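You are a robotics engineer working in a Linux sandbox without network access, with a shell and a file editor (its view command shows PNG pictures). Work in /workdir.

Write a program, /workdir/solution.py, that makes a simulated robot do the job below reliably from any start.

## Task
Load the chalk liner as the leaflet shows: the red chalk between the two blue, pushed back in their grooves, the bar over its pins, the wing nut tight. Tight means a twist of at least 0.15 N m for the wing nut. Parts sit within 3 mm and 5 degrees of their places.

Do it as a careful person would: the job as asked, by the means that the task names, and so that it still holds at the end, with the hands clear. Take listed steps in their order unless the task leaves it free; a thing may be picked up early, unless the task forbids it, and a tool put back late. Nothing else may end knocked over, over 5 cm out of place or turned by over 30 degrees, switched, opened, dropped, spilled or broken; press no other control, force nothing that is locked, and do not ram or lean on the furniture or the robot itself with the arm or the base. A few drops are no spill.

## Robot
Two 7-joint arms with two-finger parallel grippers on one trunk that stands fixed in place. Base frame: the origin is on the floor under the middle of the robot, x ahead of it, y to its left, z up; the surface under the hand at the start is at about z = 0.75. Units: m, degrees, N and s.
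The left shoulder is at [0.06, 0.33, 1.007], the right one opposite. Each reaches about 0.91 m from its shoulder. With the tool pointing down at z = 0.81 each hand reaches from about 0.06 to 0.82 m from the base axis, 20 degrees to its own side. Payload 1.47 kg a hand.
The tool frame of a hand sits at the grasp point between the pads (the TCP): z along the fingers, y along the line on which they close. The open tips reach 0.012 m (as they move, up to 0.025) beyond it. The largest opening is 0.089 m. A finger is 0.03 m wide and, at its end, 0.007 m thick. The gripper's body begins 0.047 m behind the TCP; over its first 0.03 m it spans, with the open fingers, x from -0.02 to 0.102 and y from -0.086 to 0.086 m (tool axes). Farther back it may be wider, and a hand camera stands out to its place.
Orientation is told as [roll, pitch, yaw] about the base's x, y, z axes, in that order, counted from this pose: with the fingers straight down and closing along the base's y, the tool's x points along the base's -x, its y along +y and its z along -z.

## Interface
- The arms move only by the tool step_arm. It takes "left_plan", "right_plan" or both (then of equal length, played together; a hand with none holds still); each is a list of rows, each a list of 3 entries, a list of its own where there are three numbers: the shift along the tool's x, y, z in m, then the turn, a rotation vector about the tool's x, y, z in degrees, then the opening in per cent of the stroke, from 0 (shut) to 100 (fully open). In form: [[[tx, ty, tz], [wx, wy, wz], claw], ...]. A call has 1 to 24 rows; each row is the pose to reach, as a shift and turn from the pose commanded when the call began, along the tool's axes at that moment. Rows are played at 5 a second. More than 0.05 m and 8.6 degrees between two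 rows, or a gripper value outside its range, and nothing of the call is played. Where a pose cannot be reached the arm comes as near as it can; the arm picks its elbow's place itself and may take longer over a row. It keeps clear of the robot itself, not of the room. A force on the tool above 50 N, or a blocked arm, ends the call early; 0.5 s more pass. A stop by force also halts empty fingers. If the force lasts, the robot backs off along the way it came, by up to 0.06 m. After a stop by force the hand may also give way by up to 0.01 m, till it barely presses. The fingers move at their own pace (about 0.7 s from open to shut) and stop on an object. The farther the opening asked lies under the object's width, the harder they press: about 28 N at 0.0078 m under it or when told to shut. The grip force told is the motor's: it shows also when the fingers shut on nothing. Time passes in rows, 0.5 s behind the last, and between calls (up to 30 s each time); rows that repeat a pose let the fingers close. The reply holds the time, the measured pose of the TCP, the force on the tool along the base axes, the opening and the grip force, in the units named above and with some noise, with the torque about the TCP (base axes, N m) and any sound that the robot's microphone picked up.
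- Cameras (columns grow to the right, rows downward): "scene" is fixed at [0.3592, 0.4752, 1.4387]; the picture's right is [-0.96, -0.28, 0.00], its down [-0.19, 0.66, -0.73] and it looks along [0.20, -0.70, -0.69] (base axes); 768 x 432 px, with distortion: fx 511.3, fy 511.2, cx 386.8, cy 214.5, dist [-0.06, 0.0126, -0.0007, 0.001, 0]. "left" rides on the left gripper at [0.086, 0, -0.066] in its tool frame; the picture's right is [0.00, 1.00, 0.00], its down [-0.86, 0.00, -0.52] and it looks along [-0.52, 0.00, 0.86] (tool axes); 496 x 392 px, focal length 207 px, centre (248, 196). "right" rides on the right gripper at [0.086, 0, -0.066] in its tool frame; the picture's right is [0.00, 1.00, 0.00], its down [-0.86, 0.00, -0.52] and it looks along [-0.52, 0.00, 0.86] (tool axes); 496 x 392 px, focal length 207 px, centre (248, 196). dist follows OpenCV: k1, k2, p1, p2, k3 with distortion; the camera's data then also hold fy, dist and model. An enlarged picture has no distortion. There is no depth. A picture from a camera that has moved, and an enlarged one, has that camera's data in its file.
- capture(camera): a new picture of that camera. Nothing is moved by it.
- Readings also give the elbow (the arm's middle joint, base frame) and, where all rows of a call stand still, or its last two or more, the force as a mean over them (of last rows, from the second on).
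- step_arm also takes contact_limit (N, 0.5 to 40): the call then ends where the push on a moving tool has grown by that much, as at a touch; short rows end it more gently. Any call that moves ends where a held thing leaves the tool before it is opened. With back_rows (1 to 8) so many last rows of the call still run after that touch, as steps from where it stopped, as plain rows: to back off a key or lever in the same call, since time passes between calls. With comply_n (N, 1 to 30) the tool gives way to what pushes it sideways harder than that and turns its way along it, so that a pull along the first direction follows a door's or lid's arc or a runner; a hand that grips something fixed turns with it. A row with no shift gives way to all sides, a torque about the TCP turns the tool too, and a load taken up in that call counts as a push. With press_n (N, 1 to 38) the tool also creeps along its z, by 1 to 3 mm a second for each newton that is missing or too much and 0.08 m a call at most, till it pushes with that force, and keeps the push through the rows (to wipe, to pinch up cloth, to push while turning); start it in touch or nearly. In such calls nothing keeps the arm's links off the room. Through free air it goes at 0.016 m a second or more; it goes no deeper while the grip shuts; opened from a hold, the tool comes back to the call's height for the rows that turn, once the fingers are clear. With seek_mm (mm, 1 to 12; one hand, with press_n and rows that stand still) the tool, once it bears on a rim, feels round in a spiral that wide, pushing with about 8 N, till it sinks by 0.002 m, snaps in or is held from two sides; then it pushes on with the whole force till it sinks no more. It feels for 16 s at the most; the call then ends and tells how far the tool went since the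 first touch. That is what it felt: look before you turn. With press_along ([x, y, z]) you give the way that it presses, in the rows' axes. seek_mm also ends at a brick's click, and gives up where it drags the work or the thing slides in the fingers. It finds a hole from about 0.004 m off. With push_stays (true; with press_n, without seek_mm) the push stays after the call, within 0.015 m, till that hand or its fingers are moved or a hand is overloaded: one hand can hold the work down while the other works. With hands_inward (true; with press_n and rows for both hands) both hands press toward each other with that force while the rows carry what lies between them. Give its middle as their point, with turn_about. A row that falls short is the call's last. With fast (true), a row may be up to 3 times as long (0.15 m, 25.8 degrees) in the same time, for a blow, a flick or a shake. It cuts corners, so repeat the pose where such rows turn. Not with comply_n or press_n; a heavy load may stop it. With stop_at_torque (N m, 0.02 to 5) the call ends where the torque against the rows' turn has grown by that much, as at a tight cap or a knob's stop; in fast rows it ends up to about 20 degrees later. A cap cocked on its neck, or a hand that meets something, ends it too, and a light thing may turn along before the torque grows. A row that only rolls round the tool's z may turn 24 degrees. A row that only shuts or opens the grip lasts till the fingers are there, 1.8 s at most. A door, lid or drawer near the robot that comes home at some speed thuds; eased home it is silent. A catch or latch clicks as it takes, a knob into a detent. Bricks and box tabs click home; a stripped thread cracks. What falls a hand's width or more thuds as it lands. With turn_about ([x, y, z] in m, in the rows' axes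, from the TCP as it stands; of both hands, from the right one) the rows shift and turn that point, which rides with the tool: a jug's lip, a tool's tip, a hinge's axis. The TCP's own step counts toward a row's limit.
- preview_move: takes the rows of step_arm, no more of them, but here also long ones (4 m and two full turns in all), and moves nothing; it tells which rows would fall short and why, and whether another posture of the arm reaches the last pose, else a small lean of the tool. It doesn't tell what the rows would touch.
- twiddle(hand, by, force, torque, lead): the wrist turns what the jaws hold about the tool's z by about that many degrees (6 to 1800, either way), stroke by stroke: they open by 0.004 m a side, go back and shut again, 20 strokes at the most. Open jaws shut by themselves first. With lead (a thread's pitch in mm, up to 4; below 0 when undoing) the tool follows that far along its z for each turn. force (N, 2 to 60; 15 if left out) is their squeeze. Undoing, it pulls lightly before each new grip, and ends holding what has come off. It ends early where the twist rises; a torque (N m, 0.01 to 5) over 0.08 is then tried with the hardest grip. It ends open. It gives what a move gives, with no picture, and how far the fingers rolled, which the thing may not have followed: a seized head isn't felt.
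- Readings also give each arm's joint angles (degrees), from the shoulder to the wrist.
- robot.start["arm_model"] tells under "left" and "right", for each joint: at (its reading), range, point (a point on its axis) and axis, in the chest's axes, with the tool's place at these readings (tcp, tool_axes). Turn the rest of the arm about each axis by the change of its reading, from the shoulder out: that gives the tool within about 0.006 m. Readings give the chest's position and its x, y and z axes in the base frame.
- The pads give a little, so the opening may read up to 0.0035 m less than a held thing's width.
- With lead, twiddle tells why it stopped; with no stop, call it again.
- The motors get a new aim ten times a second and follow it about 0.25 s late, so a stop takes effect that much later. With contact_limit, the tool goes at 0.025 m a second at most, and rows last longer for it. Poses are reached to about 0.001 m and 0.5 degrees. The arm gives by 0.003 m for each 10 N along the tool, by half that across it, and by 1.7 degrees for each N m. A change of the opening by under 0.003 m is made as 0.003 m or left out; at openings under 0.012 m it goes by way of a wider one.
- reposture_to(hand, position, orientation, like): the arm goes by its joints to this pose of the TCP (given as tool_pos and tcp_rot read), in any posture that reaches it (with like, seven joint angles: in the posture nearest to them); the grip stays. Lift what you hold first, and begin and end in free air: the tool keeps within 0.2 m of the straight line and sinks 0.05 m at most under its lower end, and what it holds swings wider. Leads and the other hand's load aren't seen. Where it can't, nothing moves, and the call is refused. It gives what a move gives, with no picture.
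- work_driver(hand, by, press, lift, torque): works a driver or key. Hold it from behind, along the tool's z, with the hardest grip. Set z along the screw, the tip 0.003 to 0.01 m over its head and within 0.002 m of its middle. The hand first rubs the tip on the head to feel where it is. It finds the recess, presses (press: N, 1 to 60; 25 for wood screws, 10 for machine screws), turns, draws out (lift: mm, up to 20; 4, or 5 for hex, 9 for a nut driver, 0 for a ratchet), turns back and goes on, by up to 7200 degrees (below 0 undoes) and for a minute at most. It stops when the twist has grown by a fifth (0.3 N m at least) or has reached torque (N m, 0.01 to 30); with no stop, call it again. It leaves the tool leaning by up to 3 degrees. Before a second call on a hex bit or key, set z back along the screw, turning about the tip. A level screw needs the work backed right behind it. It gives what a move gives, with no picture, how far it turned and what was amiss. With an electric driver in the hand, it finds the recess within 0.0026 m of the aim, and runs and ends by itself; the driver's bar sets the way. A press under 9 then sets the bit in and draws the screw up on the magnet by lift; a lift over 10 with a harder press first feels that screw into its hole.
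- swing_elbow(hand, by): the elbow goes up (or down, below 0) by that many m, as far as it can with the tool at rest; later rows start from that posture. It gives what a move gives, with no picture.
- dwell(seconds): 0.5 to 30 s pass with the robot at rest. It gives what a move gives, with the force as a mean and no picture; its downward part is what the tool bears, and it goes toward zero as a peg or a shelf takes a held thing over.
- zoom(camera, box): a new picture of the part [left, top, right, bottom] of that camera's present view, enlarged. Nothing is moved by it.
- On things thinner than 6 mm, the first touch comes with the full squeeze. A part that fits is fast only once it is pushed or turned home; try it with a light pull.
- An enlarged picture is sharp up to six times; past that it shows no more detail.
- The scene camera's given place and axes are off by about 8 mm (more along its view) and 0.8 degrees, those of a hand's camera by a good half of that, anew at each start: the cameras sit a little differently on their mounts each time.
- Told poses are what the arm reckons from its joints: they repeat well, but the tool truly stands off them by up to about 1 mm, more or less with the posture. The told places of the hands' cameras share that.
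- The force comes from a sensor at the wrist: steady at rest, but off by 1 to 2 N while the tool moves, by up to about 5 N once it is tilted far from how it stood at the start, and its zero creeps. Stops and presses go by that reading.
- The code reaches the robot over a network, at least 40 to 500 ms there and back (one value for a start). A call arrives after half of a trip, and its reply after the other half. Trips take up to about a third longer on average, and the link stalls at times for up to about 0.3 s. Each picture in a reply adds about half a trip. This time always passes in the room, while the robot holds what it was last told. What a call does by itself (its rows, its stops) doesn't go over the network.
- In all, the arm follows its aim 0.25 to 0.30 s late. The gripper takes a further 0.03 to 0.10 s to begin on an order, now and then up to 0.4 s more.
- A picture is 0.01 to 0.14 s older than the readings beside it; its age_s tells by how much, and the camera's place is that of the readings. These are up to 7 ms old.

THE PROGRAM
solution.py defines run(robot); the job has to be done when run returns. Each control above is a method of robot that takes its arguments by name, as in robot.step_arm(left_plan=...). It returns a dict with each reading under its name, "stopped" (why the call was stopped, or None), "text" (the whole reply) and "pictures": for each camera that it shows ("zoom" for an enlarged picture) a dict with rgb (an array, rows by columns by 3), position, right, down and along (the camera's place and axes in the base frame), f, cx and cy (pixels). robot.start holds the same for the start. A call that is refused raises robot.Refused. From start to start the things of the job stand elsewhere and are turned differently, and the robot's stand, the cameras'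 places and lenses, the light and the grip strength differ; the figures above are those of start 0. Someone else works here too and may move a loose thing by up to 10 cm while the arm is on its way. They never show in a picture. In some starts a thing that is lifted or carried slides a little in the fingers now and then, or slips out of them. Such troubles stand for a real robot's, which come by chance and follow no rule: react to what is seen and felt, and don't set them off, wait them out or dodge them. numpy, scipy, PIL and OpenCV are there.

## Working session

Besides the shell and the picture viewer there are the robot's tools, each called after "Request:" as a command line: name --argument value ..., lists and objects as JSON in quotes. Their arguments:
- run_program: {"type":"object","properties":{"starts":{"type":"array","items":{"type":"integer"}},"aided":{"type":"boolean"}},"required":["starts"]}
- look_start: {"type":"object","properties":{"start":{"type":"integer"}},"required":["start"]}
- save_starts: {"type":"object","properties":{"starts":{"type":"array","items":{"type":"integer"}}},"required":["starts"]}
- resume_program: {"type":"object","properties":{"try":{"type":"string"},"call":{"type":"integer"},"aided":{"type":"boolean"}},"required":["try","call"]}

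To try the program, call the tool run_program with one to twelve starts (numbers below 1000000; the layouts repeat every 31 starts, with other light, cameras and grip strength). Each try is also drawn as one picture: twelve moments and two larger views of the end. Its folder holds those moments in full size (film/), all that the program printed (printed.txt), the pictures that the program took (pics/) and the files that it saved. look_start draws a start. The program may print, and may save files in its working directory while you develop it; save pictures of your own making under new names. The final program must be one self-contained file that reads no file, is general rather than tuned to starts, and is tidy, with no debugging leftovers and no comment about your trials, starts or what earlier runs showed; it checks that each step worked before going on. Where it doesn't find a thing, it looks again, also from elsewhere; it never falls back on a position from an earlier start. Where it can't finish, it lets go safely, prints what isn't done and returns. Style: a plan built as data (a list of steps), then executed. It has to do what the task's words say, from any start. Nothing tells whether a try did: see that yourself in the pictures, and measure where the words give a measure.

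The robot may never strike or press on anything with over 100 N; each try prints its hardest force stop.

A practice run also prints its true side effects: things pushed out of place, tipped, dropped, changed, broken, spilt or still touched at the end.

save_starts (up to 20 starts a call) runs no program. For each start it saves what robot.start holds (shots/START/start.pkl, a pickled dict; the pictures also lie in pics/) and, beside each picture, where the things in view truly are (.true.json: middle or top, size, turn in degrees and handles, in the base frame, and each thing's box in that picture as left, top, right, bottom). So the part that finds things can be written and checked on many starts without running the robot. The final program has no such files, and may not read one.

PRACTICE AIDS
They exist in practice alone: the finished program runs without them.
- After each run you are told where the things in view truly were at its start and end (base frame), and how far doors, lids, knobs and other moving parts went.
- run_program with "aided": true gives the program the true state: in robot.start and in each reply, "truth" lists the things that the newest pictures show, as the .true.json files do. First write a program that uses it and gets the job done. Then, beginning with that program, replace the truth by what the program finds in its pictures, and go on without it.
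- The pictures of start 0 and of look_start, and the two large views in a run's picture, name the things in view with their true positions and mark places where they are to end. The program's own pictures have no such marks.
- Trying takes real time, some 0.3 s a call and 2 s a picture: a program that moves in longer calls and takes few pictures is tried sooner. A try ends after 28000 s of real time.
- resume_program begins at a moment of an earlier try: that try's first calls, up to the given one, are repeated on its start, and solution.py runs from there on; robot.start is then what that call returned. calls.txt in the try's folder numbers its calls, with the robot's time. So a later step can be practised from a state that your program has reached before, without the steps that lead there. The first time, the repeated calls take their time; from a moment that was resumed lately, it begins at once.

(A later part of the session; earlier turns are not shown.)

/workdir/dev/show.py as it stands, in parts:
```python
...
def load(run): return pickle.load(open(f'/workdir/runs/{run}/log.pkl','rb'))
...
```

```bash
cd /workdir && grep -v "on_holder" runs/026_start9/printed.txt | sed -n '/== start_nut/,$p' | cut -c1-260 | head -90
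```

```text
[ 271.4] == start_nut ()
[ 284.6]   confirm wing nut #58 True best 0.56 692.9 130.0 768.9 24.2 -102.4 -91.6
[ 284.6] scoop wing nut
[ 284.6] pick wing nut left cost 1.62 w 26.2 tool [678.5 137.2 788.3] z [ 0. -0. -1.] x [-0.98 -0.17  0.  ] held -12.9 -9.6 19.4 -82.2 37.2 -13.1
[ 299.3]   see wing nut #59 True score 0.67 n 191 moved [-3.3  2.5 -0. ] at 689.6 132.5 768.9 26.5 -100.8 -89.8
[ 303.0]   see wing nut #60 True score 0.67 n 181 moved [-0.2 -0.5  0.1] at 689.4 132.0 768.9 25.2 -101.7 -91.1
[ 315.7] STOP left stopped in row 14 (left hand): the force on the tool changed by as much as was asked; the commanded pose now l at [406.2  -9.6 776.8] F [-0.2 -0.1  0.2] M [ 0.   -0.03  0.01]
[ 321.0]   confirm wing nut #61 True best 0.64 420.1 -11.7 756.9 14.6 -107.2 -99.1
[ 321.0] pick wing nut left cost 1.50 w 17.3 tool [415.6  -4.4 776.3] z [-0.  0. -1.] x [-0.85 -0.52  0.  ] held -0.0 -8.6 19.5 -89.3 12.7 12.7
[ 327.0]   see wing nut #62 True score 0.64 n 172 moved [ 0.1 -0.   0. ] at 420.2 -11.7 756.9 15.0 -106.9 -98.9
[ 330.7]   see wing nut #63 True score 0.60 n 169 moved [-0.1 -0.3  0.1] at 420.1 -12.1 756.9 15.2 -107.1 -98.9
[ 333.5]   held #64 -1.4 -9.0 21.5 -88.2 12.5 10.4 score ['0.63', '0.65'] w 17.2
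[ 333.5] put_down 489.2 -222.4 768.9 89.1 -13.9 11.2 tool z [ 0.02 -0.02 -1.  ] x [ 1.   -0.06  0.02] wrist_at -64
[ 340.3]   held #65 -3.6 -9.0 24.1 -88.7 10.9 10.2 score ['0.65', '0.67'] w 17.2
[ 343.8] STOP left stopped in row 8 (left hand): the force on the tool changed by as much as was asked; the commanded pose now li at [ 491.1 -231.1  789.4] F [-0.2  0.   0.3] M [-0.04 -0.04  0.  ]
[ 348.8]   confirm wing nut #66 True best 0.66 490.8 -222.1 768.8 88.4 -19.7 18.0
[ 348.8] pick wing nut left cost 1.98 w 34.8 tool [ 482.1 -238.5  787.6] z [ 0.41 -0.01 -0.91] x [-0.02 -1.    0.  ] held -16.5 0.0 20.6 -69.2 69.2 -69.3
[ 356.1]   see wing nut #67 True score 0.68 n 193 moved [ 0.7 -0.3  0.1] at 491.5 -222.5 769.0 88.2 -20.4 17.0
[ 359.8]   see wing nut #68 True score 0.62 n 187 moved [ 0.1 -0.5 -0.1] at 491.6 -223.0 768.9 88.0 -20.7 16.8
[ 363.4]   held #69 -16.8 -0.1 22.3 -70.4 69.1 -74.5 score ['0.63', '0.66'] w 34.7
[ 363.4] put_down 414.0 -6.9 752.8 22.0 -0.3 -1.7 tool z [ 0.04 -0.93 -0.36] x [-0.06 -0.37  0.93] wrist_at 34
[ 369.2]   held #70 -17.1 -0.2 22.3 -69.1 68.3 -73.7 score ['0.71', '0.71'] w 34.7
[ 380.5]   confirm wing nut #71 True best 0.55 414.7 -4.6 750.4 -0.1 -0.0 -3.6
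[ 380.5] pick wing nut left cost 0.00 w 2.8 tool [414.7  -4.5 785.1] z [-0. -0. -1.] x [-1.    0.06  0.  ] held -0.0 -0.0 34.7 0.0 180.0 0.0
[ 390.4]   see wing nut #72 True score 0.69 n 206 moved [-0.4 -1.2  0.1] at 414.2 -5.8 750.5 -0.0 0.1 -3.2
[ 393.1]   see wing nut #73 True score 0.64 n 145 moved [0.3 0.1 0. ] at 414.5 -5.7 750.5 0.1 0.1 -3.2
[ 395.8]   held #74 -0.5 -0.6 36.6 -0.2 180.0 -0.5 score ['0.62'] w 2.6
  setback: a move was refused: it found no way there; nothing moved
[ 405.2] == make_safe ()
  setback: a move was refused: it found no way there; nothing moved
[ 431.6] == ready_holder ()
[ 436.4] SHORT left hand out of reach, approached as far as the arm can: row 13 (row 13: joint 6, 7 at its end (1 is at the shoulder); short by 0.011 m and 1.0 degrees) [42.6, 75.0, -65.3, 23.4, -118.1, -94.0, 175.2]
[ 437.3] SHORT left hand out of reach, approached as far as the arm can: row 1 (row 1: joint 6, 7 at its end (1 is at the shoulder); short by 0.024 m and 3.0 degrees) [43.2, 74.7, -65.9, 24.7, -117.7, -93.7, 174.6]
[ 438.3] SHORT left hand out of reach, approached as far as the arm can: row 1 (row 1: joint 6, 7 at its end (1 is at the shoulder); short by 0.024 m and 3.0 degrees) [43.7, 74.5, -66.5, 25.3, -117.2, -93.5, 174.9]
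  setback: the left hand falls short of its pose
[ 438.3] == make_safe ()
[ 438.3] == ready_holder ()
[ 439.2] SHORT left hand out of reach, approached as far as the arm can: row 1 (row 1: joint 6, 7 at its end (1 is at the shoulder); short by 0.006 m and 4.0 degrees) [46.1, 74.1, -69.9, 29.8, -114.6, -93.1, 176.5]
[ 440.1] SHORT left hand out of reach, approached as far as the arm can: row 1 (row 1: joint 6, 7 at its end (1 is at the shoulder); short by 0.007 m and 6.0 degrees) [48.6, 75.4, -77.8, 33.8, -107.6, -94.3, 175.4]
[ 440.9] SHORT left hand out of reach, approached as far as the arm can: row 1 (row 1: joint 6, 7 at its end (1 is at the shoulder); short by 0.007 m and 6.0 degrees) [49.4, 75.0, -77.8, 35.8, -107.8, -93.9, 176.1]
  setback: the left hand falls short of its pose
[ 440.9] == make_safe ()
[ 440.9] == ready_holder ()
[ 441.8] SHORT left hand out of reach, approached as far as the arm can: row 1 (row 1: joint 6, 7 at its end (1 is at the shoulder); short by 0.008 m and 7.0 degrees) [49.8, 75.5, -79.1, 36.2, -106.5, -94.1, 176.5]
[ 442.7] SHORT left hand out of reach, approached as far as the arm can: row 1 (row 1: joint 6, 7 at its end (1 is at the shoulder); short by 0.008 m and 7.0 degrees) [51.0, 75.5, -80.4, 38.3, -105.7, -94.1, 176.4]
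[ 443.5] SHORT left hand out of reach, approached as far as the arm can: row 1 (row 1: joint 6, 7 at its end (1 is at the shoulder); short by 0.008 m and 7.0 degrees) [52.4, 75.0, -80.4, 41.5, -105.8, -93.3, 175.8]
  setback: the left hand falls short of its pose
[ 443.5] == make_safe ()
[ 443.5] == ready_holder ()
[ 444.4] SHORT left hand out of reach, approached as far as the arm can: row 1 (row 1: joint 6, 7 at its end (1 is at the shoulder); short by 0.008 m and 7.0 degrees) [53.4, 76.7, -85.5, 43.0, -101.1, -94.9, 175.4]
[ 445.3] SHORT left hand out of reach, approached as far as the arm can: row 1 (row 1: joint 6, 7 at its end (1 is at the shoulder); short by 0.008 m and 7.0 degrees) [53.3, 76.7, -85.5, 42.9, -101.1, -94.9, 176.2]
[ 446.2] SHORT left hand out of reach, approached as far as the arm can: row 1 (row 1: joint 6, 7 at its end (1 is at the shoulder); short by 0.008 m and 7.0 degrees) [54.8, 76.4, -85.6, 46.0, -101.2, -94.3, 175.7]
  setback: the left hand falls short of its pose
[ 446.2] == make_safe ()
[ 446.2] == ready_holder ()
[ 447.1] SHORT left hand out of reach, approached as far as the arm can: row 1 (row 1: joint 6, 7 at its end (1 is at the shoulder); short by 0.009 m and 7.0 degrees) [55.7, 76.3, -85.8, 47.6, -101.4, -93.9, 175.8]
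[ 447.9] SHORT left hand out of reach, approached as far as the arm can: row 1 (row 1: joint 6, 7 at its end (1 is at the shoulder); short by 0.008 m and 7.0 degrees) [56.6, 76.1, -85.8, 49.5, -101.3, -93.4, 175.3]
[ 448.8] SHORT left hand out of reach, approached as far as the arm can: row 1 (row 1: joint 6, 7 at its end (1 is at the shoulder); short by 0.009 m and 8.0 degrees) [56.7, 77.5, -88.8, 49.6, -98.5, -94.7, 175.5]
  setback: the left hand falls short of its pose
[ 448.8] == make_safe ()
[ 448.8] == ready_holder ()
[ 449.7] SHORT left hand out of reach, approached as far as the arm can: row 1 (row 1: joint 6, 7 at its end (1 is at the shoulder); short by 0.009 m and 8.0 degrees) [56.7, 77.4, -88.7, 49.6, -98.5, -94.7, 175.5]
[ 450.5] SHORT left hand out of reach, approached as far as the arm can: row 1 (row 1: joint 6, 7 at its end (1 is at the shoulder); short by 0.009 m and 8.0 degrees) [57.1, 77.4, -88.8, 50.5, -98.6, -94.6, 175.5]
[ 451.4] SHORT left hand out of reach, approached as far as the arm can: row 1 (row 1: joint 6, 7 at its end (1 is at the shoulder); short by 0.009 m and 7.0 degrees) [57.5, 77.4, -88.9, 51.1, -98.6, -94.5, 175.7]
  setback: the left hand falls short of its pose
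[ 451.4] == make_safe ()
[ 451.4] == hands_clear ()
[ 452.2] SHORT left hand out of reach, approached as far as the arm can: row 1 (row 1: joint 6, 7 at its end (1 is at the shoulder); short by 0.009 m and 0.0 degrees) [57.8, 75.9, -89.3, 51.8, -99.2, -95.4, 175.2]
[ 453.1] SHORT left hand out of reach, approached as far as the arm can: row 1 (row 1: joint 6, 7 at its end (1 is at the shoulder); short by 0.02 m and 0.0 degrees) [58.0, 75.0, -89.7, 51.6, -99.9, -95.8, 175.4]
[ 461.4]   reposture left [19.3, 35.1, -69.4, 86.0, -147.0, -82.2, 38.5] -> [-112.0, 48.7, 112.5, 117.5, -44.1, 87.2, -77.0]
NOT DONE: the holder found and clear; a blue chalk back in the far groove; the red chalk back in the middle groove; a blue chalk back in the near groove; the bar over its pins; the chalks still right back; the wing nut on its thread; the wing nut run down; the
```

```bash
cd /workdir && ls runs/026_start9 && tail -n +225 runs/026_start9/calls.txt | cut -c1-200 | head -70; python3 - <<'E'
import pickle
s=pickle.load(open('shots/0/start.pkl','rb'))
print(s['arm_model']['left'])
E
```

```text
calls.txt
film
film.png
log.pkl
pics
printed.txt
solution.py
225 330.7 s step_arm
226 330.8 s zoom
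227 332.1 s step_arm
228 333.5 s step_arm
229 333.6 s zoom
230 334.9 s step_arm
231 339.5 s step_arm
232 340.3 s step_arm
233 340.4 s zoom
234 341.6 s step_arm
235 343.8 s step_arm
236 344.9 s step_arm
237 346.4 s step_arm
238 347.8 s step_arm
239 348.8 s step_arm
240 348.9 s zoom
241 355.2 s step_arm
242 356.1 s step_arm
243 356.2 s zoom
244 357.3 s step_arm
245 358.1 s step_arm
246 359.8 s step_arm
247 359.9 s zoom
248 361.9 s step_arm
249 363.4 s step_arm
250 363.5 s zoom
251 364.7 s step_arm
252 368.1 s step_arm
253 369.2 s step_arm
254 369.3 s zoom
255 370.7 s step_arm
256 372.6 s step_arm
257 373.6 s step_arm
258 375.1 s step_arm
259 376.5 s step_arm
260 380.5 s step_arm
261 380.6 s zoom
262 388.7 s step_arm
263 390.4 s step_arm
264 390.5 s zoom
265 391.5 s step_arm
266 393.1 s step_arm
267 393.2 s zoom
268 394.4 s step_arm
269 395.8 s step_arm
270 395.9 s zoom
271 397.3 s step_arm
272 398.7 s step_arm
273 402.0 s step_arm
274 405.2 s step_arm
275 406.8 s step_arm
276 407.9 s step_arm
277 412.2 s step_arm
278 416.5 s step_arm
279 420.7 s step_arm
280 425.0 s step_arm
281 429.1 s step_arm
282 430.1 s step_arm
283 431.6 s step_arm
284 433.0 s step_arm
285 436.4 s step_arm
286 437.3 s step_arm
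287 438.3 s step_arm
288 439.2 s step_arm
289 440.1 s step_arm
290 440.9 s step_arm
291 441.8 s step_arm
292 442.7 s step_arm
293 443.5 s step_arm
294 444.4 s step_arm
{'at': [33.03, -10.62, 5.74, 107.72, 1.0, 82.81, -141.53], 'range': [[-175.0, 175.0], [-116.0, 118.0], [-175.0, 175.0], [-3.0, 181.0], [-175.0, 175.0], [-95.0, 178.0], [-175.0, 175.0]], 'point': [[0.06, 0.33, 0.0], [0.06, 0.33, 0.0], [0.0147, 0.3594, 0.288], [0.0549, 0.327, 0.2976], [0.3274, 0.1082, 0.3318], [0.3274, 0.1082, 0.3318], [0.3869, 0.0609, 0.2349]], 'axis': [[0.0, 0.0, -1.0], [0.545, 0.8384, 0.0], [0.1545, -0.1004, -0.9829], [0.6247, 0.7806, 0.0184], [-0.7761, 0.6182, 0.1245], [0.6231, 0.7821, 0.0011], [-0.0012, -0.0005, 1.0]], 'slides': [False, False, False, False, False, False, False], 'tcp': [0.3871, 0.0609, 0.0851], 'tool_axes': [[-1.0, 0.0013, -0.0012], [0.0013, 1.0, 0.0005], [0.0012, 0.0005, -1.0]]}
```

View /workdir/runs/026_start9/film.png

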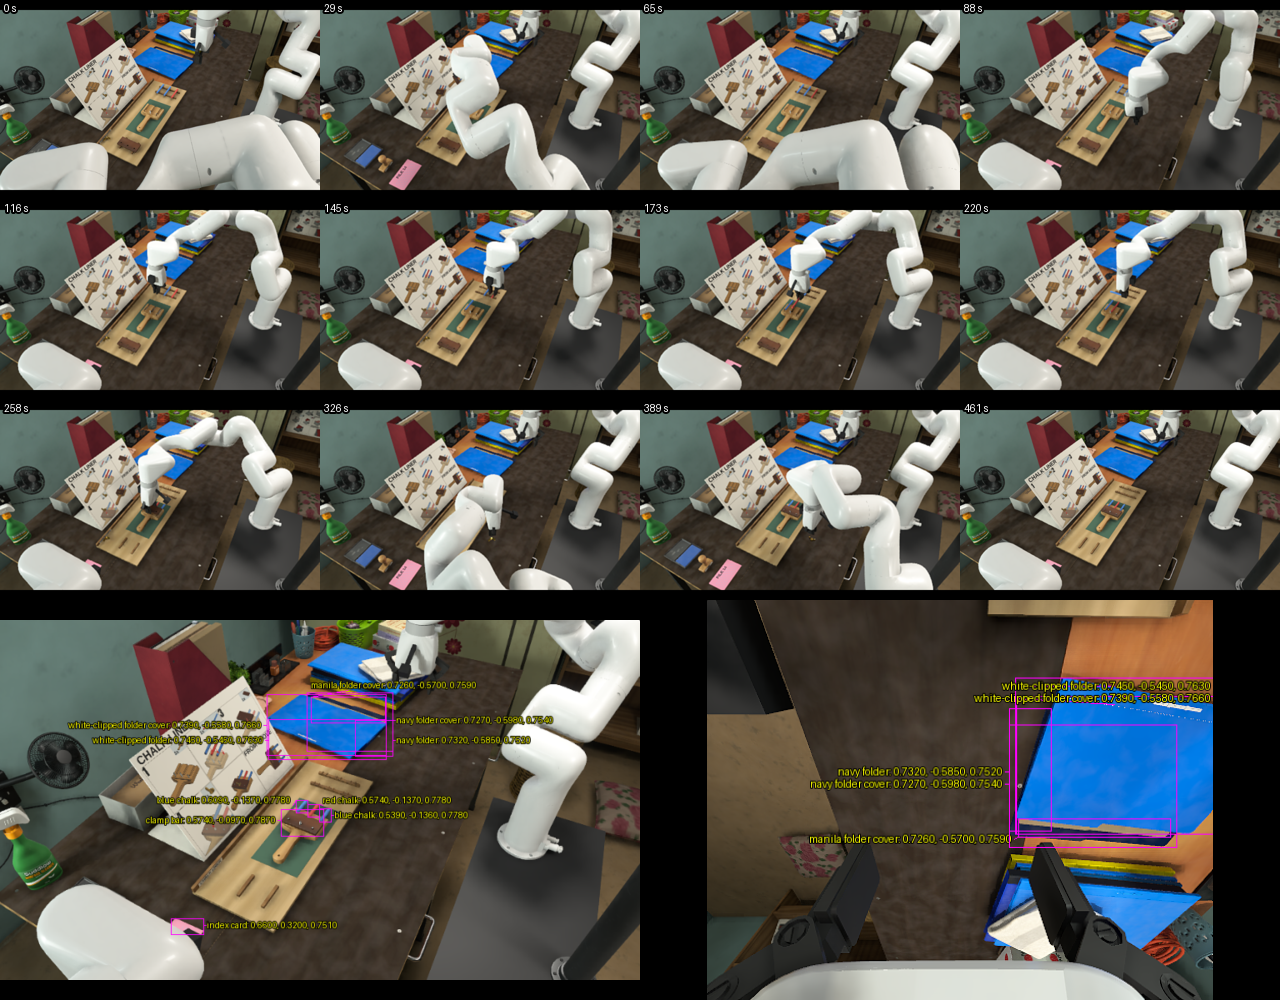

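```bash
cd /workdir && ls runs/026_start9/pics | tail -5; cat runs/026_start9/pics/$(ls runs/026_start9/pics | grep json | tail -1); grep -h "reposture" runs/026_*/printed.txt | cut -c1-200; grep -v on_holder runs/026_start6/printed.txt | grep -n "setback\|pick\|put_down\|scoop\|push_back\|SHORT\|SOUND" | cut -c1-220; echo; grep -v on_holder runs/026_start21/printed.txt | grep -n "setback\|pick\|put_down\|scoop\|push_back\|SHORT\|SOUND" | cut -c1-220
```

```text
299_zoom.png
302_zoom.json
302_zoom.png
305_zoom.json
305_zoom.png
{"position": [0.3276, -0.0007, 0.8676], "right": [0.0548, 0.9985, 0.0009], "down": [0.8549, -0.0474, 0.5167], "along": [0.5159, -0.0275, -0.8562], "f": 1066.4, "cx": 253.2, "cy": -61.9, "age_s": 0.035}[   7.4]   reposture right [52.8, -28.1, -64.9, 119.6, -26.0, 74.8, -91.8] -> [-112.1, 48.6, 112.4, 117.4, -43.8, 87.1, -77.4]
[  19.3]   reposture left [-0.1, -10.4, -21.9, 120.6, -4.2, 69.3, -110.3] -> [-112.3, 48.6, 112.5, 117.6, -43.9, 86.9, -77.2]
[ 611.2]   reposture right [-16.1, -10.2, -6.9, 121.3, -1.2, 68.9, -112.6] -> [-112.5, 48.8, 112.8, 117.8, -44.2, 86.8, -77.1]
[   7.6]   reposture right [49.4, -25.7, -62.8, 120.1, -23.6, 73.4, -93.7] -> [-112.0, 48.6, 112.3, 117.4, -43.9, 87.1, -77.4]
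[  19.4]   reposture left [-7.1, -10.4, -15.2, 121.2, -3.2, 68.7, -111.0] -> [-112.1, 48.7, 112.3, 117.3, -43.9, 87.1, -77.4]
[  81.8]   reposture left [-19.4, -9.3, -3.8, 120.4, -0.5, 68.8, -113.4] -> [-112.0, 48.5, 112.3, 117.4, -44.0, 87.0, -77.2]
[ 641.9]   reposture left [-33.4, -10.2, 9.1, 120.8, 1.9, 69.3, -114.9] -> [-112.0, 48.6, 112.3, 117.5, -43.9, 86.8, -77.5]
[ 781.1]   reposture right [-38.7, -9.8, 13.8, 120.8, 2.9, 69.1, -116.1] -> [-111.9, 48.6, 112.2, 117.2, -43.9, 87.2, -77.2]
[   7.7]   reposture right [51.1, -26.4, -63.8, 119.6, -24.7, 74.4, -92.8] -> [-112.1, 48.6, 112.4, 117.3, -43.9, 87.2, -77.2]
[  14.9]   reposture left [10.7, -11.3, -32.0, 120.5, -6.2, 69.6, -108.4] -> [-112.1, 48.7, 112.5, 117.5, -44.0, 87.2, -77.4]
[  74.6]   reposture left [-18.2, -9.2, -4.8, 120.1, -0.8, 69.3, -113.1] -> [-111.8, 48.8, 112.4, 117.4, -44.2, 87.3, -77.3]
[ 376.0]   reposture left [-14.6, 20.6, -12.9, 84.4, -174.8, -75.6, 62.0] -> [-112.1, 48.8, 112.5, 117.4, -44.0, 87.2, -77.4]
[ 617.1]   reposture left [-34.4, -9.9, 10.0, 120.6, 1.9, 69.4, -115.2] -> [-111.9, 49.1, 112.5, 117.5, -44.3, 87.3, -77.0]
[ 746.8]   reposture right [-62.3, -12.1, 35.6, 120.5, 7.4, 69.6, -119.9] -> [-111.9, 48.5, 112.3, 117.1, -43.8, 87.3, -77.4]
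[   7.6]   reposture right [51.6, -27.5, -64.1, 119.9, -25.6, 74.2, -92.3] -> [-112.4, 48.4, 112.4, 117.5, -43.9, 86.7, -77.3]
[  19.4]   reposture left [-5.8, -10.4, -16.7, 121.1, -2.9, 68.7, -111.2] -> [-112.1, 48.8, 112.4, 117.5, -44.0, 87.0, -77.2]
[  68.2]   reposture left [-19.9, -9.9, -3.6, 120.8, -0.5, 69.3, -113.1] -> [-111.9, 48.7, 112.3, 117.4, -44.1, 87.1, -77.3]
[ 461.4]   reposture left [19.3, 35.1, -69.4, 86.0, -147.0, -82.2, 38.5] -> [-112.0, 48.7, 112.5, 117.5, -44.1, 87.2, -77.0]
23:[ 103.6] pick blue chalk right cost 0.61 w 10.0 tool [ 620.8 -189.2  793. ] z [ 0.  0. -1.] x [-0.01 -1.    0.  ] held 46.0 0.0 18.2 -0.0 -179.8 -0.0
39:[ 139.8] pick red chalk right cost 0.61 w 10.0 tool [ 531.1 -189.2  793.2] z [ 0.  0. -1.] x [-0.01 -1.    0.  ] held 46.0 0.0 18.4 0.0 179.9 -0.0
57:[ 184.5] pick blue chalk right cost 0.61 w 10.0 tool [ 576.  -189.1  793.2] z [ 0.  0. -1.] x [-0.01 -1.    0.  ] held 46.0 0.0 18.4 -0.0 179.8 0.0
73:[ 224.6] pick bar left cost 0.00 w 45.0 tool [570.6 169.9 790.5] z [-0. -0. -1.] x [-1.  0.  0.] held 0.0 0.0 16.7 -0.0 -179.9 -0.0
96:[ 270.6] scoop wing nut
97:[ 270.6] pick wing nut left cost 1.73 w 31.0 tool [677.5 171.9 787.6] z [ 0.  0. -1.] x [-1.  0.  0.] held -9.8 6.9 19.3 -35.1 95.2 -81.7
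102:[ 301.9] pick wing nut left cost 1.50 w 17.3 tool [416.6  31.7 775.9] z [-0. -0. -1.] x [ 1.   -0.03  0.  ] held 0.0 -8.6 19.5 -89.4 12.6 12.6
106:[ 319.0] put_down 496.0 -175.0 768.4 89.3 -12.7 12.4 tool z [ 0.01 -0.02 -1.  ] x [ 1.   -0.01  0.01] wrist_at -64
110:[ 334.8] pick wing nut left cost 1.98 w 34.8 tool [ 488.9 -191.6  787.3] z [ 0.4   0.01 -0.92] x [ 0.02 -1.    0.  ] held -16.5 0.0 20.6 -69.3 69.3 -69.3
114:[ 351.1] put_down 415.4 38.6 752.3 22.0 -0.0 -0.2 tool z [ 0.1  -0.94 -0.33] x [-0.03 -0.34  0.94] wrist_at 35
118:[ 379.2] pick wing nut left cost 0.00 w 2.8 tool [415.5  39.1 784.6] z [ 0. -0. -1.] x [-1. -0.  0.] held -0.0 -0.0 34.7 0.0 179.9 0.0
182:[ 606.6] push_back blue chalk 0.006520131161776743
188:[ 633.4] push_back red chalk 0.0038623121166047325
192:[ 643.2] push_back red chalk 0.011305150426582339
197:[ 657.9] push_back blue chalk 0.0022428694499686264

22:[  99.9] pick blue chalk right cost 0.61 w 10.0 tool [ 725.8 -288.7  793.1] z [ 0.  0. -1.] x [-0.01 -1.    0.  ] held 46.0 0.0 19.7 0.0 177.8 -0.0
38:[ 131.1] pick red chalk right cost 0.61 w 10.0 tool [ 681.1 -289.3  793.7] z [ 0.  0. -1.] x [-0.01 -1.    0.  ] held 46.0 0.0 18.3 0.0 180.0 -0.0
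54:[ 164.3] pick blue chalk right cost 0.61 w 10.0 tool [ 771.1 -289.5  793.7] z [ 0.  0. -1.] x [-0.01 -1.    0.  ] held 46.0 0.0 18.4 0.0 179.9 -0.0
70:[ 198.6] pick bar left cost 0.40 w 45.0 tool [720.3  69.5 795.7] z [-0. -0. -1.] x [-1.  0.  0.] held -0.0 0.0 21.0 0.0 -179.8 -0.0
74:[ 216.3] put_down 565.3 -64.4 754.4 0.0 0.0 -0.3 tool z [ 0. -0. -1.] x [-1.   -0.01 -0.  ] wrist_at 127
78:[ 229.2] pick bar right cost 0.40 w 45.0 tool [565.6 -63.1 775. ] z [-0. -0. -1.] x [-1.  0.  0.] held -0.0 0.0 21.0 -0.0 -179.8 -0.0
101:[ 273.8] pick wing nut left cost 3.31 w 34.8 tool [816.2  69.7 792.9] z [ 0.41 -0.01 -0.91] x [-0.91  0.02 -0.41] held 14.8 0.0 26.9 -114.1 -114.1 24.2
105:[ 285.7] put_down 565.3 -64.4 750.4 0.0 0.0 -0.3 tool z [ 0.   -0.48 -0.88] x [ 0.01  0.88 -0.48] wrist_at -143
109:[ 304.4] pick wing nut right cost 0.00 w 2.8 tool [565.9 -62.3 785.1] z [-0.  0. -1.] x [-1. -0.  0.] held 0.0 -0.0 34.7 0.0 -180.0 0.0
177:[ 500.6] push_back blue chalk 0.0016955689773382882
188:  setback: the holder is no longer where it was
```

```bash
cd /workdir && grep -v on_holder runs/026_start6/printed.txt | sed -n '125,215p' | cut -c1-230; echo; grep -v on_holder runs/026_start21/printed.txt | sed -n '113,240p' | grep -v "ease z\|see holder" | cut -c1-230
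```

```text
[ 413.5]   held #62 -0.4 0.4 36.0 -2.7 179.9 -1.0 score ['0.76', '0.41'] w 2.9
[ 416.4]     play [0. 0. 0.] z 839.0 F [-0.11  0.    0.16]
[ 418.4] STOP left stopped in row 6 (left hand): the force on the tool changed by as much as was asked; the commanded pose now li at [576.1 -37.4 832.4] F [0.2 0.  0.3] M [-0.06 -0.01  0.  ]
[ 418.4]   lower ended 3.3 above
[ 420.2]   spin 50 {'press_n': 4, 'stop_at_torque': 0.12} wrist -124 -> -77 moved [ 0.   0.  -0.3] z 832.1 F [-2.7  0.7  3.3] M [0.02 0.01 0.02] w 2.9
[ 421.8]     play [-0. -0. -1.] z 832.1 F [-1.11  0.47  2.61]
[ 423.4]     play [-0. -0. -1.] z 832.2 F [-0.92 -0.53  1.08]
[ 425.0]     play [-0. -0. -1.] z 832.5 F [ 0.   -0.02 -1.2 ]
[ 426.6]     play [0. 0. 1.] z 832.4 F [-0.27  0.29  0.16]
[ 428.0]   see holder #63 score 0.71 n 295 moved [ 0.5 -0.5  0.1] at 576.5 -25.1 763.2 -0.1 0.2 0.1
[ 428.0]   on_stud #64 True score 0.67 n 186 1.0 0.3 7.5 0.3 -0.6 -157.9 h 6.53 holder 576.5 -25.1 763.2 -0.1 0.2 0.1
done: the wing nut on its thread
[ 428.0] == run_nut_down ()
[ 429.9]   see holder #65 score 0.71 n 336 moved [-0.2  0.1 -0. ] at 576.4 -25.0 763.1 -0.1 0.3 0.1
[ 429.9]   on_stud #66 True score 0.67 n 188 1.1 0.7 7.7 0.4 -0.3 -157.9 h 6.64 holder 576.4 -25.0 763.1 -0.1 0.3 0.1
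[ 438.7]   spin 180 {'press_n': 12, 'stop_at_torque': 0.12} wrist -77 -> 95 moved [ 1.4  0.1 -0.8] z 832.0 F [-0.9  2.8 11.3] M [-0.01  0.23  0.01] w 2.9
[ 440.1]     ease z 832.0 F [0.2 1.2 7. ] M [-0.01  0.14  0.01]
[ 448.0]   see holder #67 score 0.72 n 289 moved [ 1.  -0.9  0. ] at 577.3 -25.8 763.2 -0.1 0.2 -0.1
[ 448.0]   on_stud #68 True score 0.67 n 186 0.9 0.4 6.8 -0.4 -0.3 22.6 h 6.00 holder 577.3 -25.8 763.2 -0.1 0.2 -0.1
[ 456.9]   spin 180 {'press_n': 12, 'stop_at_torque': 0.12} wrist -74 -> 97 moved [ 1.3 -0.5 -0.6] z 831.9 F [0.6 1.2 9.2] M [-0.03  0.08  0.02] w 2.9
[ 458.3]     ease z 831.9 F [1.7 0.1 6.2] M [-0.03  0.04  0.01]
[ 466.3]   see holder #69 score 0.71 n 292 moved [ 1.5 -1.3  0. ] at 578.8 -27.1 763.2 -0.2 0.2 -0.7
[ 466.3]   on_stud #70 True score 0.65 n 187 0.7 0.4 6.2 0.6 1.0 -156.4 h 5.47 holder 578.8 -27.1 763.2 -0.2 0.2 -0.7
[ 474.1]   spin 180 {'press_n': 12, 'stop_at_torque': 0.12} wrist -71 -> 98 moved [ 0.8 -0.6 -0.5] z 830.8 F [-3.3  3.8 12.1] M [0.04 0.14 0.02] w 2.9
[ 475.4]     ease z 830.9 F [-0.1  1.4  5.5] M [ 0.    0.05 -0.01]
[ 483.4]   see holder #71 score 0.71 n 291 moved [ 1.  -1.7  0. ] at 579.9 -28.8 763.2 -0.1 0.1 -1.0
[ 483.4]   on_stud #72 True score 0.67 n 187 1.1 0.5 6.1 -0.2 -0.3 23.6 h 5.07 holder 579.9 -28.8 763.2 -0.1 0.1 -1.0
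[ 491.3]   spin 180 {'press_n': 12, 'stop_at_torque': 0.12} wrist -68 -> 100 moved [ 2.4  0.  -0.7] z 830.2 F [-0.2  2.2 10.6] M [0.06 0.06 0.01] w 2.9
[ 492.7]     ease z 830.2 F [2.3 0.2 5.3] M [0.02 0.02 0.01]
[ 500.7]   see holder #73 score 0.71 n 289 moved [ 1.6 -1.6  0. ] at 581.4 -30.4 763.2 -0.1 0.1 -1.4
[ 500.7]   on_stud #74 True score 0.67 n 188 1.1 0.3 5.4 0.3 -0.7 -156.2 h 4.44 holder 581.4 -30.4 763.2 -0.1 0.1 -1.4
[ 509.4]   spin 180 {'press_n': 12, 'stop_at_torque': 0.12} wrist -66 -> 102 moved [-0.2 -0.6 -0.7] z 830.0 F [-1.5  2.7  9.6] M [0.06 0.06 0.02] w 2.9
[ 510.8]     ease z 830.0 F [-0.7  1.8  7.2] M [0.06 0.03 0.01]
[ 518.8]   see holder #75 score 0.73 n 294 moved [ 0.1 -1.3  0. ] at 581.5 -31.7 763.2 -0.1 0.1 -1.4
[ 518.8]   on_stud #76 True score 0.66 n 187 1.1 0.6 5.1 -0.3 -0.3 23.4 h 3.97 holder 581.5 -31.7 763.2 -0.1 0.1 -1.4
[ 527.5]   spin 180 {'press_n': 12, 'stop_at_torque': 0.12} wrist -64 -> 103 moved [ 0.9  0.  -0.7] z 829.2 F [-2.1  1.6  9.8] M [0.06 0.07 0.02] w 2.9
[ 528.9]     ease z 829.2 F [-0.3  0.5  5.3] M [0.01 0.01 0.02]
[ 536.9]   see holder #77 score 0.69 n 286 moved [ 1.2 -1.6 -0. ] at 582.7 -33.3 763.2 -0.1 0.2 -1.3
[ 536.9]   on_stud #78 True score 0.67 n 187 1.0 0.5 4.5 0.2 -0.1 -157.0 h 3.55 holder 582.7 -33.3 763.2 -0.1 0.2 -1.3
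[ 546.7]   spin 180 {'press_n': 12, 'stop_at_torque': 0.12} wrist -62 -> 104 moved [ 0.7  0.2 -0.6] z 828.9 F [-2.4  3.1 11.3] M [0.1  0.09 0.02] w 2.9
[ 548.1]     ease z 828.9 F [-0.7  1.5  6.9] M [0.04 0.01 0.02]
[ 556.1]   see holder #79 score 0.72 n 281 moved [ 0.7 -1.6 -0.1] at 583.4 -34.9 763.1 -0.1 0.1 -1.0
[ 556.1]   on_stud #80 True score 0.67 n 186 1.1 0.3 4.0 -0.2 -0.2 22.9 h 3.00 holder 583.4 -34.9 763.1 -0.1 0.1 -1.0
[ 564.0]   spin 180 {'press_n': 12, 'stop_at_torque': 0.12} wrist -61 -> 105 moved [ 1.6 -0.5 -0.8] z 828.2 F [-2.4  3.2 10.8] M [0.03 0.11 0.03] w 2.9
[ 565.4]     ease z 828.2 F [-0.8  1.5  6.8] M [0.05 0.04 0.03]
[ 573.4]   see holder #81 score 0.71 n 285 moved [ 1.2 -1.3  0.1] at 584.7 -36.3 763.2 -0.1 0.2 -1.3
[ 573.4]   on_stud #82 True score 0.65 n 188 0.7 0.5 3.1 0.7 1.1 -156.6 h 2.33 holder 584.7 -36.3 763.2 -0.1 0.2 -1.3
[ 582.3]   spin 180 {'press_n': 12, 'stop_at_torque': 0.12} wrist -60 -> 106 moved [ 1.5  0.  -0.5] z 828.6 F [-2.3  2.3 10.5] M [0.03 0.11 0.02] w 2.9
[ 583.7]     ease z 828.6 F [0.  0.8 6.4] M [0.02 0.1  0.  ]
[ 591.9]   see holder #83 score 0.69 n 295 moved [ 1.  -1.6  0.1] at 585.7 -37.8 763.3 -0.2 0.2 -1.5
[ 591.9]   on_stud #84 True score 0.67 n 187 1.1 0.5 3.1 -0.0 -0.4 23.4 h 2.06 holder 585.7 -37.8 763.3 -0.2 0.2 -1.5
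[ 600.6]   spin 180 {'press_n': 12, 'stop_at_torque': 0.12} wrist -59 -> 107 moved [ 2.7  0.4 -0.5] z 827.1 F [-1.1  2.9 11.2] M [0.08 0.   0.01] w 2.9
[ 602.0]     ease z 827.1 F [1.  0.6 6.4] M [ 0.04 -0.1   0.02]
done: the wing nut run down
[ 603.8] == check_chalks ()
[ 606.6]   see holder #85 score 0.75 n 367 moved [ 1.9 -1.1 -0.1] at 587.6 -39.0 763.2 -0.1 -0.2 -1.8
[ 606.6]   see blue chalk #85 True score 0.87 n 86 moved [-0.3 -6.   0.1] at 550.3 -106.3 778.2 0.0 0.0 -92.2
[ 606.6] push_back blue chalk 0.006520131161776743
[ 617.1]   reposture left [-34.4, -9.9, 10.0, 120.6, 1.9, 69.4, -115.2] -> [-111.9, 49.1, 112.5, 117.5, -44.3, 87.3, -77.0]
[ 631.5]   see holder #86 score 0.70 n 304 moved [ 0.3  0.6 -0.3] at 587.9 -38.4 762.9 -0.1 0.0 -2.4
[ 631.5]   see blue chalk #86 True score 0.85 n 65 moved [-0.1  0.  -0.2] at 550.3 -98.8 777.9 -0.0 0.0 87.6
[ 633.4]   see holder #87 score 0.78 n 312 moved [-0.4  0.  -0. ] at 587.6 -38.4 762.9 -0.0 0.2 -2.4
[ 633.4]   see red chalk #87 True score 0.66 n 80 moved [-0.7 -3.5  0.2] at 584.7 -104.2 777.9 -0.0 -0.0 -92.5
[ 633.4] push_back red chalk 0.0038623121166047325
[ 640.0] STOP right stopped in row 10 (right hand): the force on the tool changed by as much as was asked; the commanded pose now  at [ 582.5 -163.7  804.4] F [0.4 0.6 2.4] M [0.08 0.02 0.01]
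[ 643.2]   see holder #88 score 0.74 n 293 moved [0.4 0.1 0. ] at 588.0 -38.3 762.9 -0.2 -0.2 -2.4
[ 643.2]   see red chalk #88 True score 0.83 n 86 moved [-0.2 -7.4 -0.1] at 584.7 -111.5 777.9 -0.0 -0.0 -93.2
[ 643.2] push_back red chalk 0.011305150426582339
[ 655.9]   see holder #89 score 0.60 n 348 moved [-0.3  0.5 -0. ] at 587.7 -37.7 762.9 -0.2 -0.2 -2.6
[ 655.9]   see red chalk #89 True score 0.85 n 74 moved [ 0.   0.  -0.2] at 584.9 -99.6 777.9 0.0 -0.0 87.1
[ 657.9]   see holder #90 score 0.75 n 297 moved [0.3 0.  0. ] at 587.9 -37.7 762.9 -0.1 0.1 -2.5
[ 657.9]   see blue chalk #90 True score 0.83 n 78 moved [-0.  -1.3  0.2] at 620.3 -103.4 777.9 -0.0 -0.0 -92.5
[ 657.9] push_back blue chalk 0.0022428694499686264
[ 670.6]   see holder #91 score 0.67 n 310 moved [-0.   0.3  0. ] at 587.9 -37.4 762.9 -0.2 -0.1 -2.0
[ 670.6]   see blue chalk #91 True score 0.79 n 75 moved [-0.   0.  -0.3] at 620.7 -100.5 777.9 0.0 -0.0 87.1
done: the chalks right back before they are clamped
[ 670.6] == tighten ()
[ 673.5]   see holder #92 score 0.70 n 363 moved [-0.6  0.3  0.2] at 587.3 -37.0 763.1 -0.1 0.3 -2.1
[ 673.5]   on_stud #93 True score 0.60 n 206 0.8 0.2 2.3 -0.3 -0.4 -156.1 h 1.40 holder 587.3 -37.0 763.1 -0.1 0.3 -2.1
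[ 677.4]   see holder #94 score 0.70 n 291 moved [ 0.3 -0.5  0. ] at 587.6 -37.5 763.1 -0.2 0.2 -2.0
[ 677.4]   on_stud #95 True score 0.57 n 145 0.8 0.3 2.2 0.0 0.7 -156.0 h 1.37 holder 587.6 -37.5 763.1 -0.2 0.2 -2.0
[ 684.6]   spin 116 {'press_n': 28, 'stop_at_torque': 0.3} wrist 34 -> 139 moved [ 0.1 -0.2 -0.4] z 825.3 F [-10.6  -9.6  27.9] M [-0.32  0.33  0.04] w 2.9
[ 686.0]     ease z 825.3 F [-4.6 -4.1 14.3] M [-0.25  0.17  0.01]
[ 694.0]   see holder #96 score 0.68 n 189 moved [ 1.2  1.1 -0.1] at 588.8 -36.4 763.0 -0.7 -0.0 -2.1
[ 694.0]   on_stud #97 True score 0.65 n 187 0.2 0.9 2.3 0.4 -0.5 88.2 h 1.41 holder 588.8 -36.4 763.0 -0.7 -0.0 -2.1
[ 702.7]   spin 178 {'press_n': 28, 'stop_at_torque': 0.3} wrist -28 -> 134 moved [ 1.6 -1.5 -2.4] z 824.7 F [-11.3  -9.6  27.9] M [-0.29  0.29  0.06] w 3.2
[ 704.1]     ease z 824.8 F [-3.8 -4.6 14.1] M [-0.25  0.12  0.04]
[ 712.5]   see holder #98 score 0.63 n 207 moved [ 3.3  2.1 -0. ] at 592.1 -34.3 763.0 -0.6 0.1 -2.7
[ 712.5]   on_stud #99 True score 0.65 n 189 0.0 0.7 1.6 0.5 0.3 -89.7 h 0.88 holder 592.1 -34.3 763.0 -0.6 0.1 -2.7
[ 719.2] STOP right stopped in row 4 (right hand): the torque grew by the amount asked; the commanded pose is now the measured one at [592.9 -46.1 825. ] F [ 0.8 -0.6  0.1] M [0.04 0.05 0.03]
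[ 719.2]   spin 180 {'press_n': 28, 'stop_at_torque': 0.3} wrist -32 -> 13 moved [ 1.   0.7 -1.6] z 825.0 F [ 0.8 -0.6  0.1] M [0.04 0.05 0.03] w 2.9

[ 329.1]   held #57 -0.2 -0.2 34.0 1.3 -180.0 0.5 score ['0.62', '0.45'] w 2.7
[ 330.3]   held #58 -0.2 -0.2 34.2 1.4 -180.0 0.6 score ['0.68', '0.39'] w 2.7
[ 334.1]     play [0. 0. 0.] z 837.6 F [-0.18  0.29  0.05]
[ 336.0] STOP right stopped in row 7 (right hand): the force on the tool changed by as much as was asked; the commanded pose now l at [ 724.9 -136.3  832.3] F [0.2 0.5 0.7] M [-0.01  0.03  0.  ]
[ 336.0]   lower ended 4.3 above
[ 337.6]   spin 50 {'press_n': 4, 'stop_at_torque': 0.12} wrist -112 -> -63 moved [ 0.1 -0.2 -0.4] z 831.9 F [-1.5  0.2  4.7] M [0.05 0.01 0.02] w 2.7
[ 339.0]     play [-0. -0. -1.] z 831.9 F [-0.79  0.3   3.38]
[ 340.4]     play [-0. -0. -1.] z 831.9 F [-0.13  0.63  1.65]
[ 341.9]     play [-0. -0. -1.] z 832.2 F [-0.1   0.89 -0.79]
[ 343.2]     play [0. 0. 1.] z 831.9 F [ 0.16  0.79 -0.36]
[ 344.4]   on_stud #60 True score 0.64 n 188 -0.3 0.9 7.5 0.6 -0.4 -79.5 h 6.59 holder 725.3 -124.5 763.6 -0.4 0.0 -1.2
done: the wing nut on its thread
[ 344.4] == run_nut_down ()
[ 345.6]   on_stud #62 True score 0.66 n 187 -0.5 1.1 7.8 0.4 -0.1 -79.4 h 6.68 holder 725.4 -124.3 763.6 -0.4 0.0 -1.2
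[ 351.9]   spin 180 {'press_n': 12, 'stop_at_torque': 0.12} wrist -63 -> 109 moved [ 0.8 -0.3 -0.6] z 833.1 F [-5.4 -1.6 11.7] M [-0.17  0.14  0.03] w 2.7
[ 360.4]   on_stud #64 True score 0.66 n 187 -0.3 1.3 7.3 -0.2 -0.2 100.8 h 6.07 holder 726.7 -124.6 763.5 -0.2 -0.2 -1.6
[ 367.7]   spin 180 {'press_n': 12, 'stop_at_torque': 0.12} wrist -65 -> 106 moved [ 0.8  2.1 -0.6] z 831.7 F [-2.9  2.1 10.5] M [-0.11  0.02 -0.03] w 2.7
[ 376.3]   on_stud #66 True score 0.66 n 187 -0.4 1.1 6.8 0.5 -0.2 -79.3 h 5.72 holder 727.1 -124.3 763.6 -0.4 0.0 -1.7
[ 383.4]   spin 180 {'press_n': 12, 'stop_at_torque': 0.12} wrist -66 -> 104 moved [ 0.9  1.2 -0.6] z 832.0 F [-5.9  0.1 11.5] M [-0.13  0.11  0.03] w 2.7
[ 392.0]   on_stud #68 True score 0.65 n 187 -0.5 1.2 6.3 -0.3 -0.7 100.8 h 5.12 holder 727.7 -124.2 763.6 -0.4 0.1 -1.7
[ 398.3]   spin 180 {'press_n': 12, 'stop_at_torque': 0.12} wrist -68 -> 101 moved [ 0.3  0.7 -0.7] z 831.1 F [-4.7  0.1 10.6] M [-0.15  0.1   0.03] w 2.7
[ 406.9]   on_stud #70 True score 0.66 n 187 -0.4 1.1 5.9 0.4 -0.1 -79.4 h 4.82 holder 728.3 -123.9 763.5 -0.4 0.0 -1.7
[ 413.4]   spin 180 {'press_n': 12, 'stop_at_torque': 0.12} wrist -69 -> 99 moved [ 0.8  0.3 -0.7] z 830.6 F [-3.2 -0.8 10.7] M [-0.15  0.13  0.02] w 2.7
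[ 421.9]   on_stud #72 True score 0.62 n 187 -0.4 1.3 5.4 -0.0 -0.4 100.4 h 4.09 holder 728.9 -123.6 763.5 -0.4 -0.0 -1.9
[ 429.0]   spin 180 {'press_n': 12, 'stop_at_torque': 0.12} wrist -71 -> 98 moved [ 0.8  2.5 -0.5] z 830.1 F [-3.8  0.4 11.9] M [-0.15  0.11  0.02] w 2.7
[ 437.6]   on_stud #74 True score 0.62 n 145 -0.5 1.3 4.8 0.3 -0.2 -79.4 h 3.53 holder 730.9 -123.1 763.5 -0.4 0.0 -2.1
[ 444.8]   spin 180 {'press_n': 12, 'stop_at_torque': 0.12} wrist -72 -> 97 moved [ 1.2  2.5 -0.7] z 829.9 F [-3.1  2.1 11.5] M [-0.3   0.07  0.02] w 2.7
[ 453.8]   on_stud #76 True score 0.60 n 188 -0.4 1.1 4.2 -0.1 -0.2 100.5 h 3.12 holder 732.9 -122.6 763.6 -0.4 -0.0 -2.6
[ 460.4]   spin 180 {'press_n': 12, 'stop_at_torque': 0.12} wrist -73 -> 96 moved [ 1.5  2.8 -0.5] z 829.5 F [-2.1  2.6 10.5] M [-0.1   0.09  0.02] w 2.7
[ 469.0]   on_stud #78 True score 0.60 n 188 -0.2 1.1 3.7 0.5 -0.3 -79.7 h 2.67 holder 734.4 -121.8 763.5 -0.3 -0.2 -3.0
[ 476.2]   spin 180 {'press_n': 12, 'stop_at_torque': 0.12} wrist -74 -> 96 moved [ 1.2  1.7 -0.8] z 827.6 F [-4.   0.8 12.1] M [-0.04  0.11  0.03] w 2.7
[ 484.9]   on_stud #80 True score 0.64 n 187 -0.3 1.4 3.4 -0.2 -0.2 100.7 h 2.09 holder 736.2 -121.2 763.5 -0.3 -0.2 -3.7
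[ 492.1]   spin 180 {'press_n': 12, 'stop_at_torque': 0.12} wrist -74 -> 96 moved [ 0.2 -0.6 -0.9] z 828.3 F [-2.7 -0.4 11.2] M [-0.07  0.18  0.02] w 2.7
done: the wing nut run down
[ 494.9] == check_chalks ()
[ 497.7]   see blue chalk #81 True score 0.72 n 77 moved [-0.3 -0.3 -0.1] at 697.1 -181.2 778.5 -0.0 -0.0 -94.1
[ 499.1]   see red chalk #82 True score 0.82 n 82 moved [-0.5 -0.3  0.2] at 732.1 -182.8 778.6 0.0 0.0 -93.3
[ 500.6]   see blue chalk #83 True score 0.74 n 82 moved [-0.1 -0.4  0.4] at 767.3 -185.5 778.9 -0.0 -0.0 -93.9
[ 500.6] push_back blue chalk 0.0016955689773382882
[ 513.9]   see blue chalk #84 True score 0.90 n 65 moved [-0.2 -0.6 -0.4] at 767.6 -184.0 778.5 -0.0 0.0 86.8
done: the chalks right back before they are clamped
[ 513.9] == tighten ()
[ 515.4]   on_stud #86 True score 0.65 n 206 -0.3 0.6 1.9 -0.2 -0.1 -80.4 h 1.08 holder 735.9 -120.6 763.5 -0.3 -0.0 -3.3
[ 518.4]   on_stud #88 True score 0.62 n 187 -0.5 0.9 2.7 0.8 -0.3 -80.1 h 1.78 holder 736.3 -120.6 763.5 -0.6 0.2 -3.3
[ 525.5]   spin 180 {'press_n': 28, 'stop_at_torque': 0.3} wrist -74 -> 96 moved [ 0.8  0.4 -0.7] z 825.4 F [-11.4  -2.4  26.8] M [-0.33  0.38  0.02] w 3.3
  setback: the holder is no longer where it was
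[ 534.9] == make_safe ()
[ 536.8] == ready_holder ()
[ 540.0]   confirm holder #91 True best 0.68 721.6 -132.5 763.9 -0.5 0.1 82.6
[ 541.1]   on_stud #93 True score 0.65 n 197 -0.2 -0.2 0.4 -1.1 -0.1 99.6 h 0.82 holder 721.4 -132.4 763.6 -0.5 0.1 82.6
[ 543.1]   see bar #94 True score 0.68 n 232 moved [-0.6  0.2 -0.1] at 742.9 -134.9 787.7 -0.5 -0.1 82.7
done: the holder found and clear
[ 543.1] == seat_chalk (2,)
[ 544.2]   see blue chalk #95 True score 0.75 n 82 moved [-0.3  0.4  0.4] at 787.6 -105.3 778.6 0.1 -0.0 172.0
done: a blue chalk back in the far groove
[ 544.2] == seat_chalk (1,)
[ 545.3]   see red chalk #96 True score 0.83 n 83 moved [0.1 0.3 0.1] at 783.6 -140.4 778.7 0.0 0.0 -7.5
done: the red chalk back in the middle groove
[ 545.3] == seat_chalk (0,)
[ 546.4]   see blue chalk #97 True score 0.74 n 73 moved [-0.3 -0.1 -0.1] at 779.1 -175.2 778.7 0.0 0.1 -8.1
done: a blue chalk back in the near groove
[ 546.4] == seat_bar ()
[ 547.4]   see bar #98 True score 0.68 n 232 moved [ 0.  0. -0.] at 743.0 -135.0 787.7 -0.5 -0.1 82.7
done: the bar over its pins
[ 547.4] == check_chalks ()
[ 548.6]   see blue chalk #99 True score 0.71 n 77 moved [ 0.  -0.1 -0. ] at 779.1 -175.3 778.7 0.0 0.1 -8.0
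[ 549.6]   see red chalk #100 True score 0.84 n 83 moved [-0.  -0.  -0.1] at 783.6 -140.7 778.7 0.0 0.0 -7.5
[ 550.9]   see blue chalk #101 True score 0.74 n 82 moved [-0. -0.  0.] at 787.7 -105.4 778.6 0.1 -0.0 172.0
done: the chalks still right back
[ 550.9] == start_nut ()
[ 552.4]   on_stud #103 True score 0.62 n 203 -0.0 0.5 0.6 -0.9 0.2 99.4 h 0.91 holder 722.2 -132.3 763.8 -0.7 0.1 82.6
done: the wing nut on its thread
[ 552.4] == run_nut_down ()
done: the wing nut run down
[ 552.4] == check_chalks ()
[ 554.0]   see blue chalk #104 True score 0.68 n 82 moved [-0.1  0.   0.3] at 778.8 -175.4 778.4 0.0 0.1 -7.9
[ 555.1]   see red chalk #105 True score 0.84 n 83 moved [-0.   0.   0.1] at 783.6 -140.6 778.7 0.0 0.1 -7.6
[ 556.3]   see blue chalk #106 True score 0.77 n 82 moved [0.1 0.  0. ] at 787.7 -105.1 778.6 0.1 -0.0 172.0
done: the chalks right back before they are clamped
[ 556.3] == tighten ()
[ 558.1]   on_stud #108 True score 0.63 n 206 0.1 -0.7 1.8 -0.4 -1.1 99.0 h 0.93 holder 721.1 -131.9 763.5 -0.3 0.0 82.7
[ 561.3]   on_stud #110 True score 0.64 n 187 0.3 -1.2 2.1 -0.2 -0.4 99.3 h 0.96 holder 721.2 -132.0 763.6 -0.6 -0.0 82.6
[ 567.4]   spin 135 {'press_n': 28, 'stop_at_torque': 0.3} wrist 15 -> 142 moved [-1.  -0.4 -0.4] z 825.0 F [-13.1  -4.3  28.8] M [-0.33  0.47  0.09] w 3.3
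```

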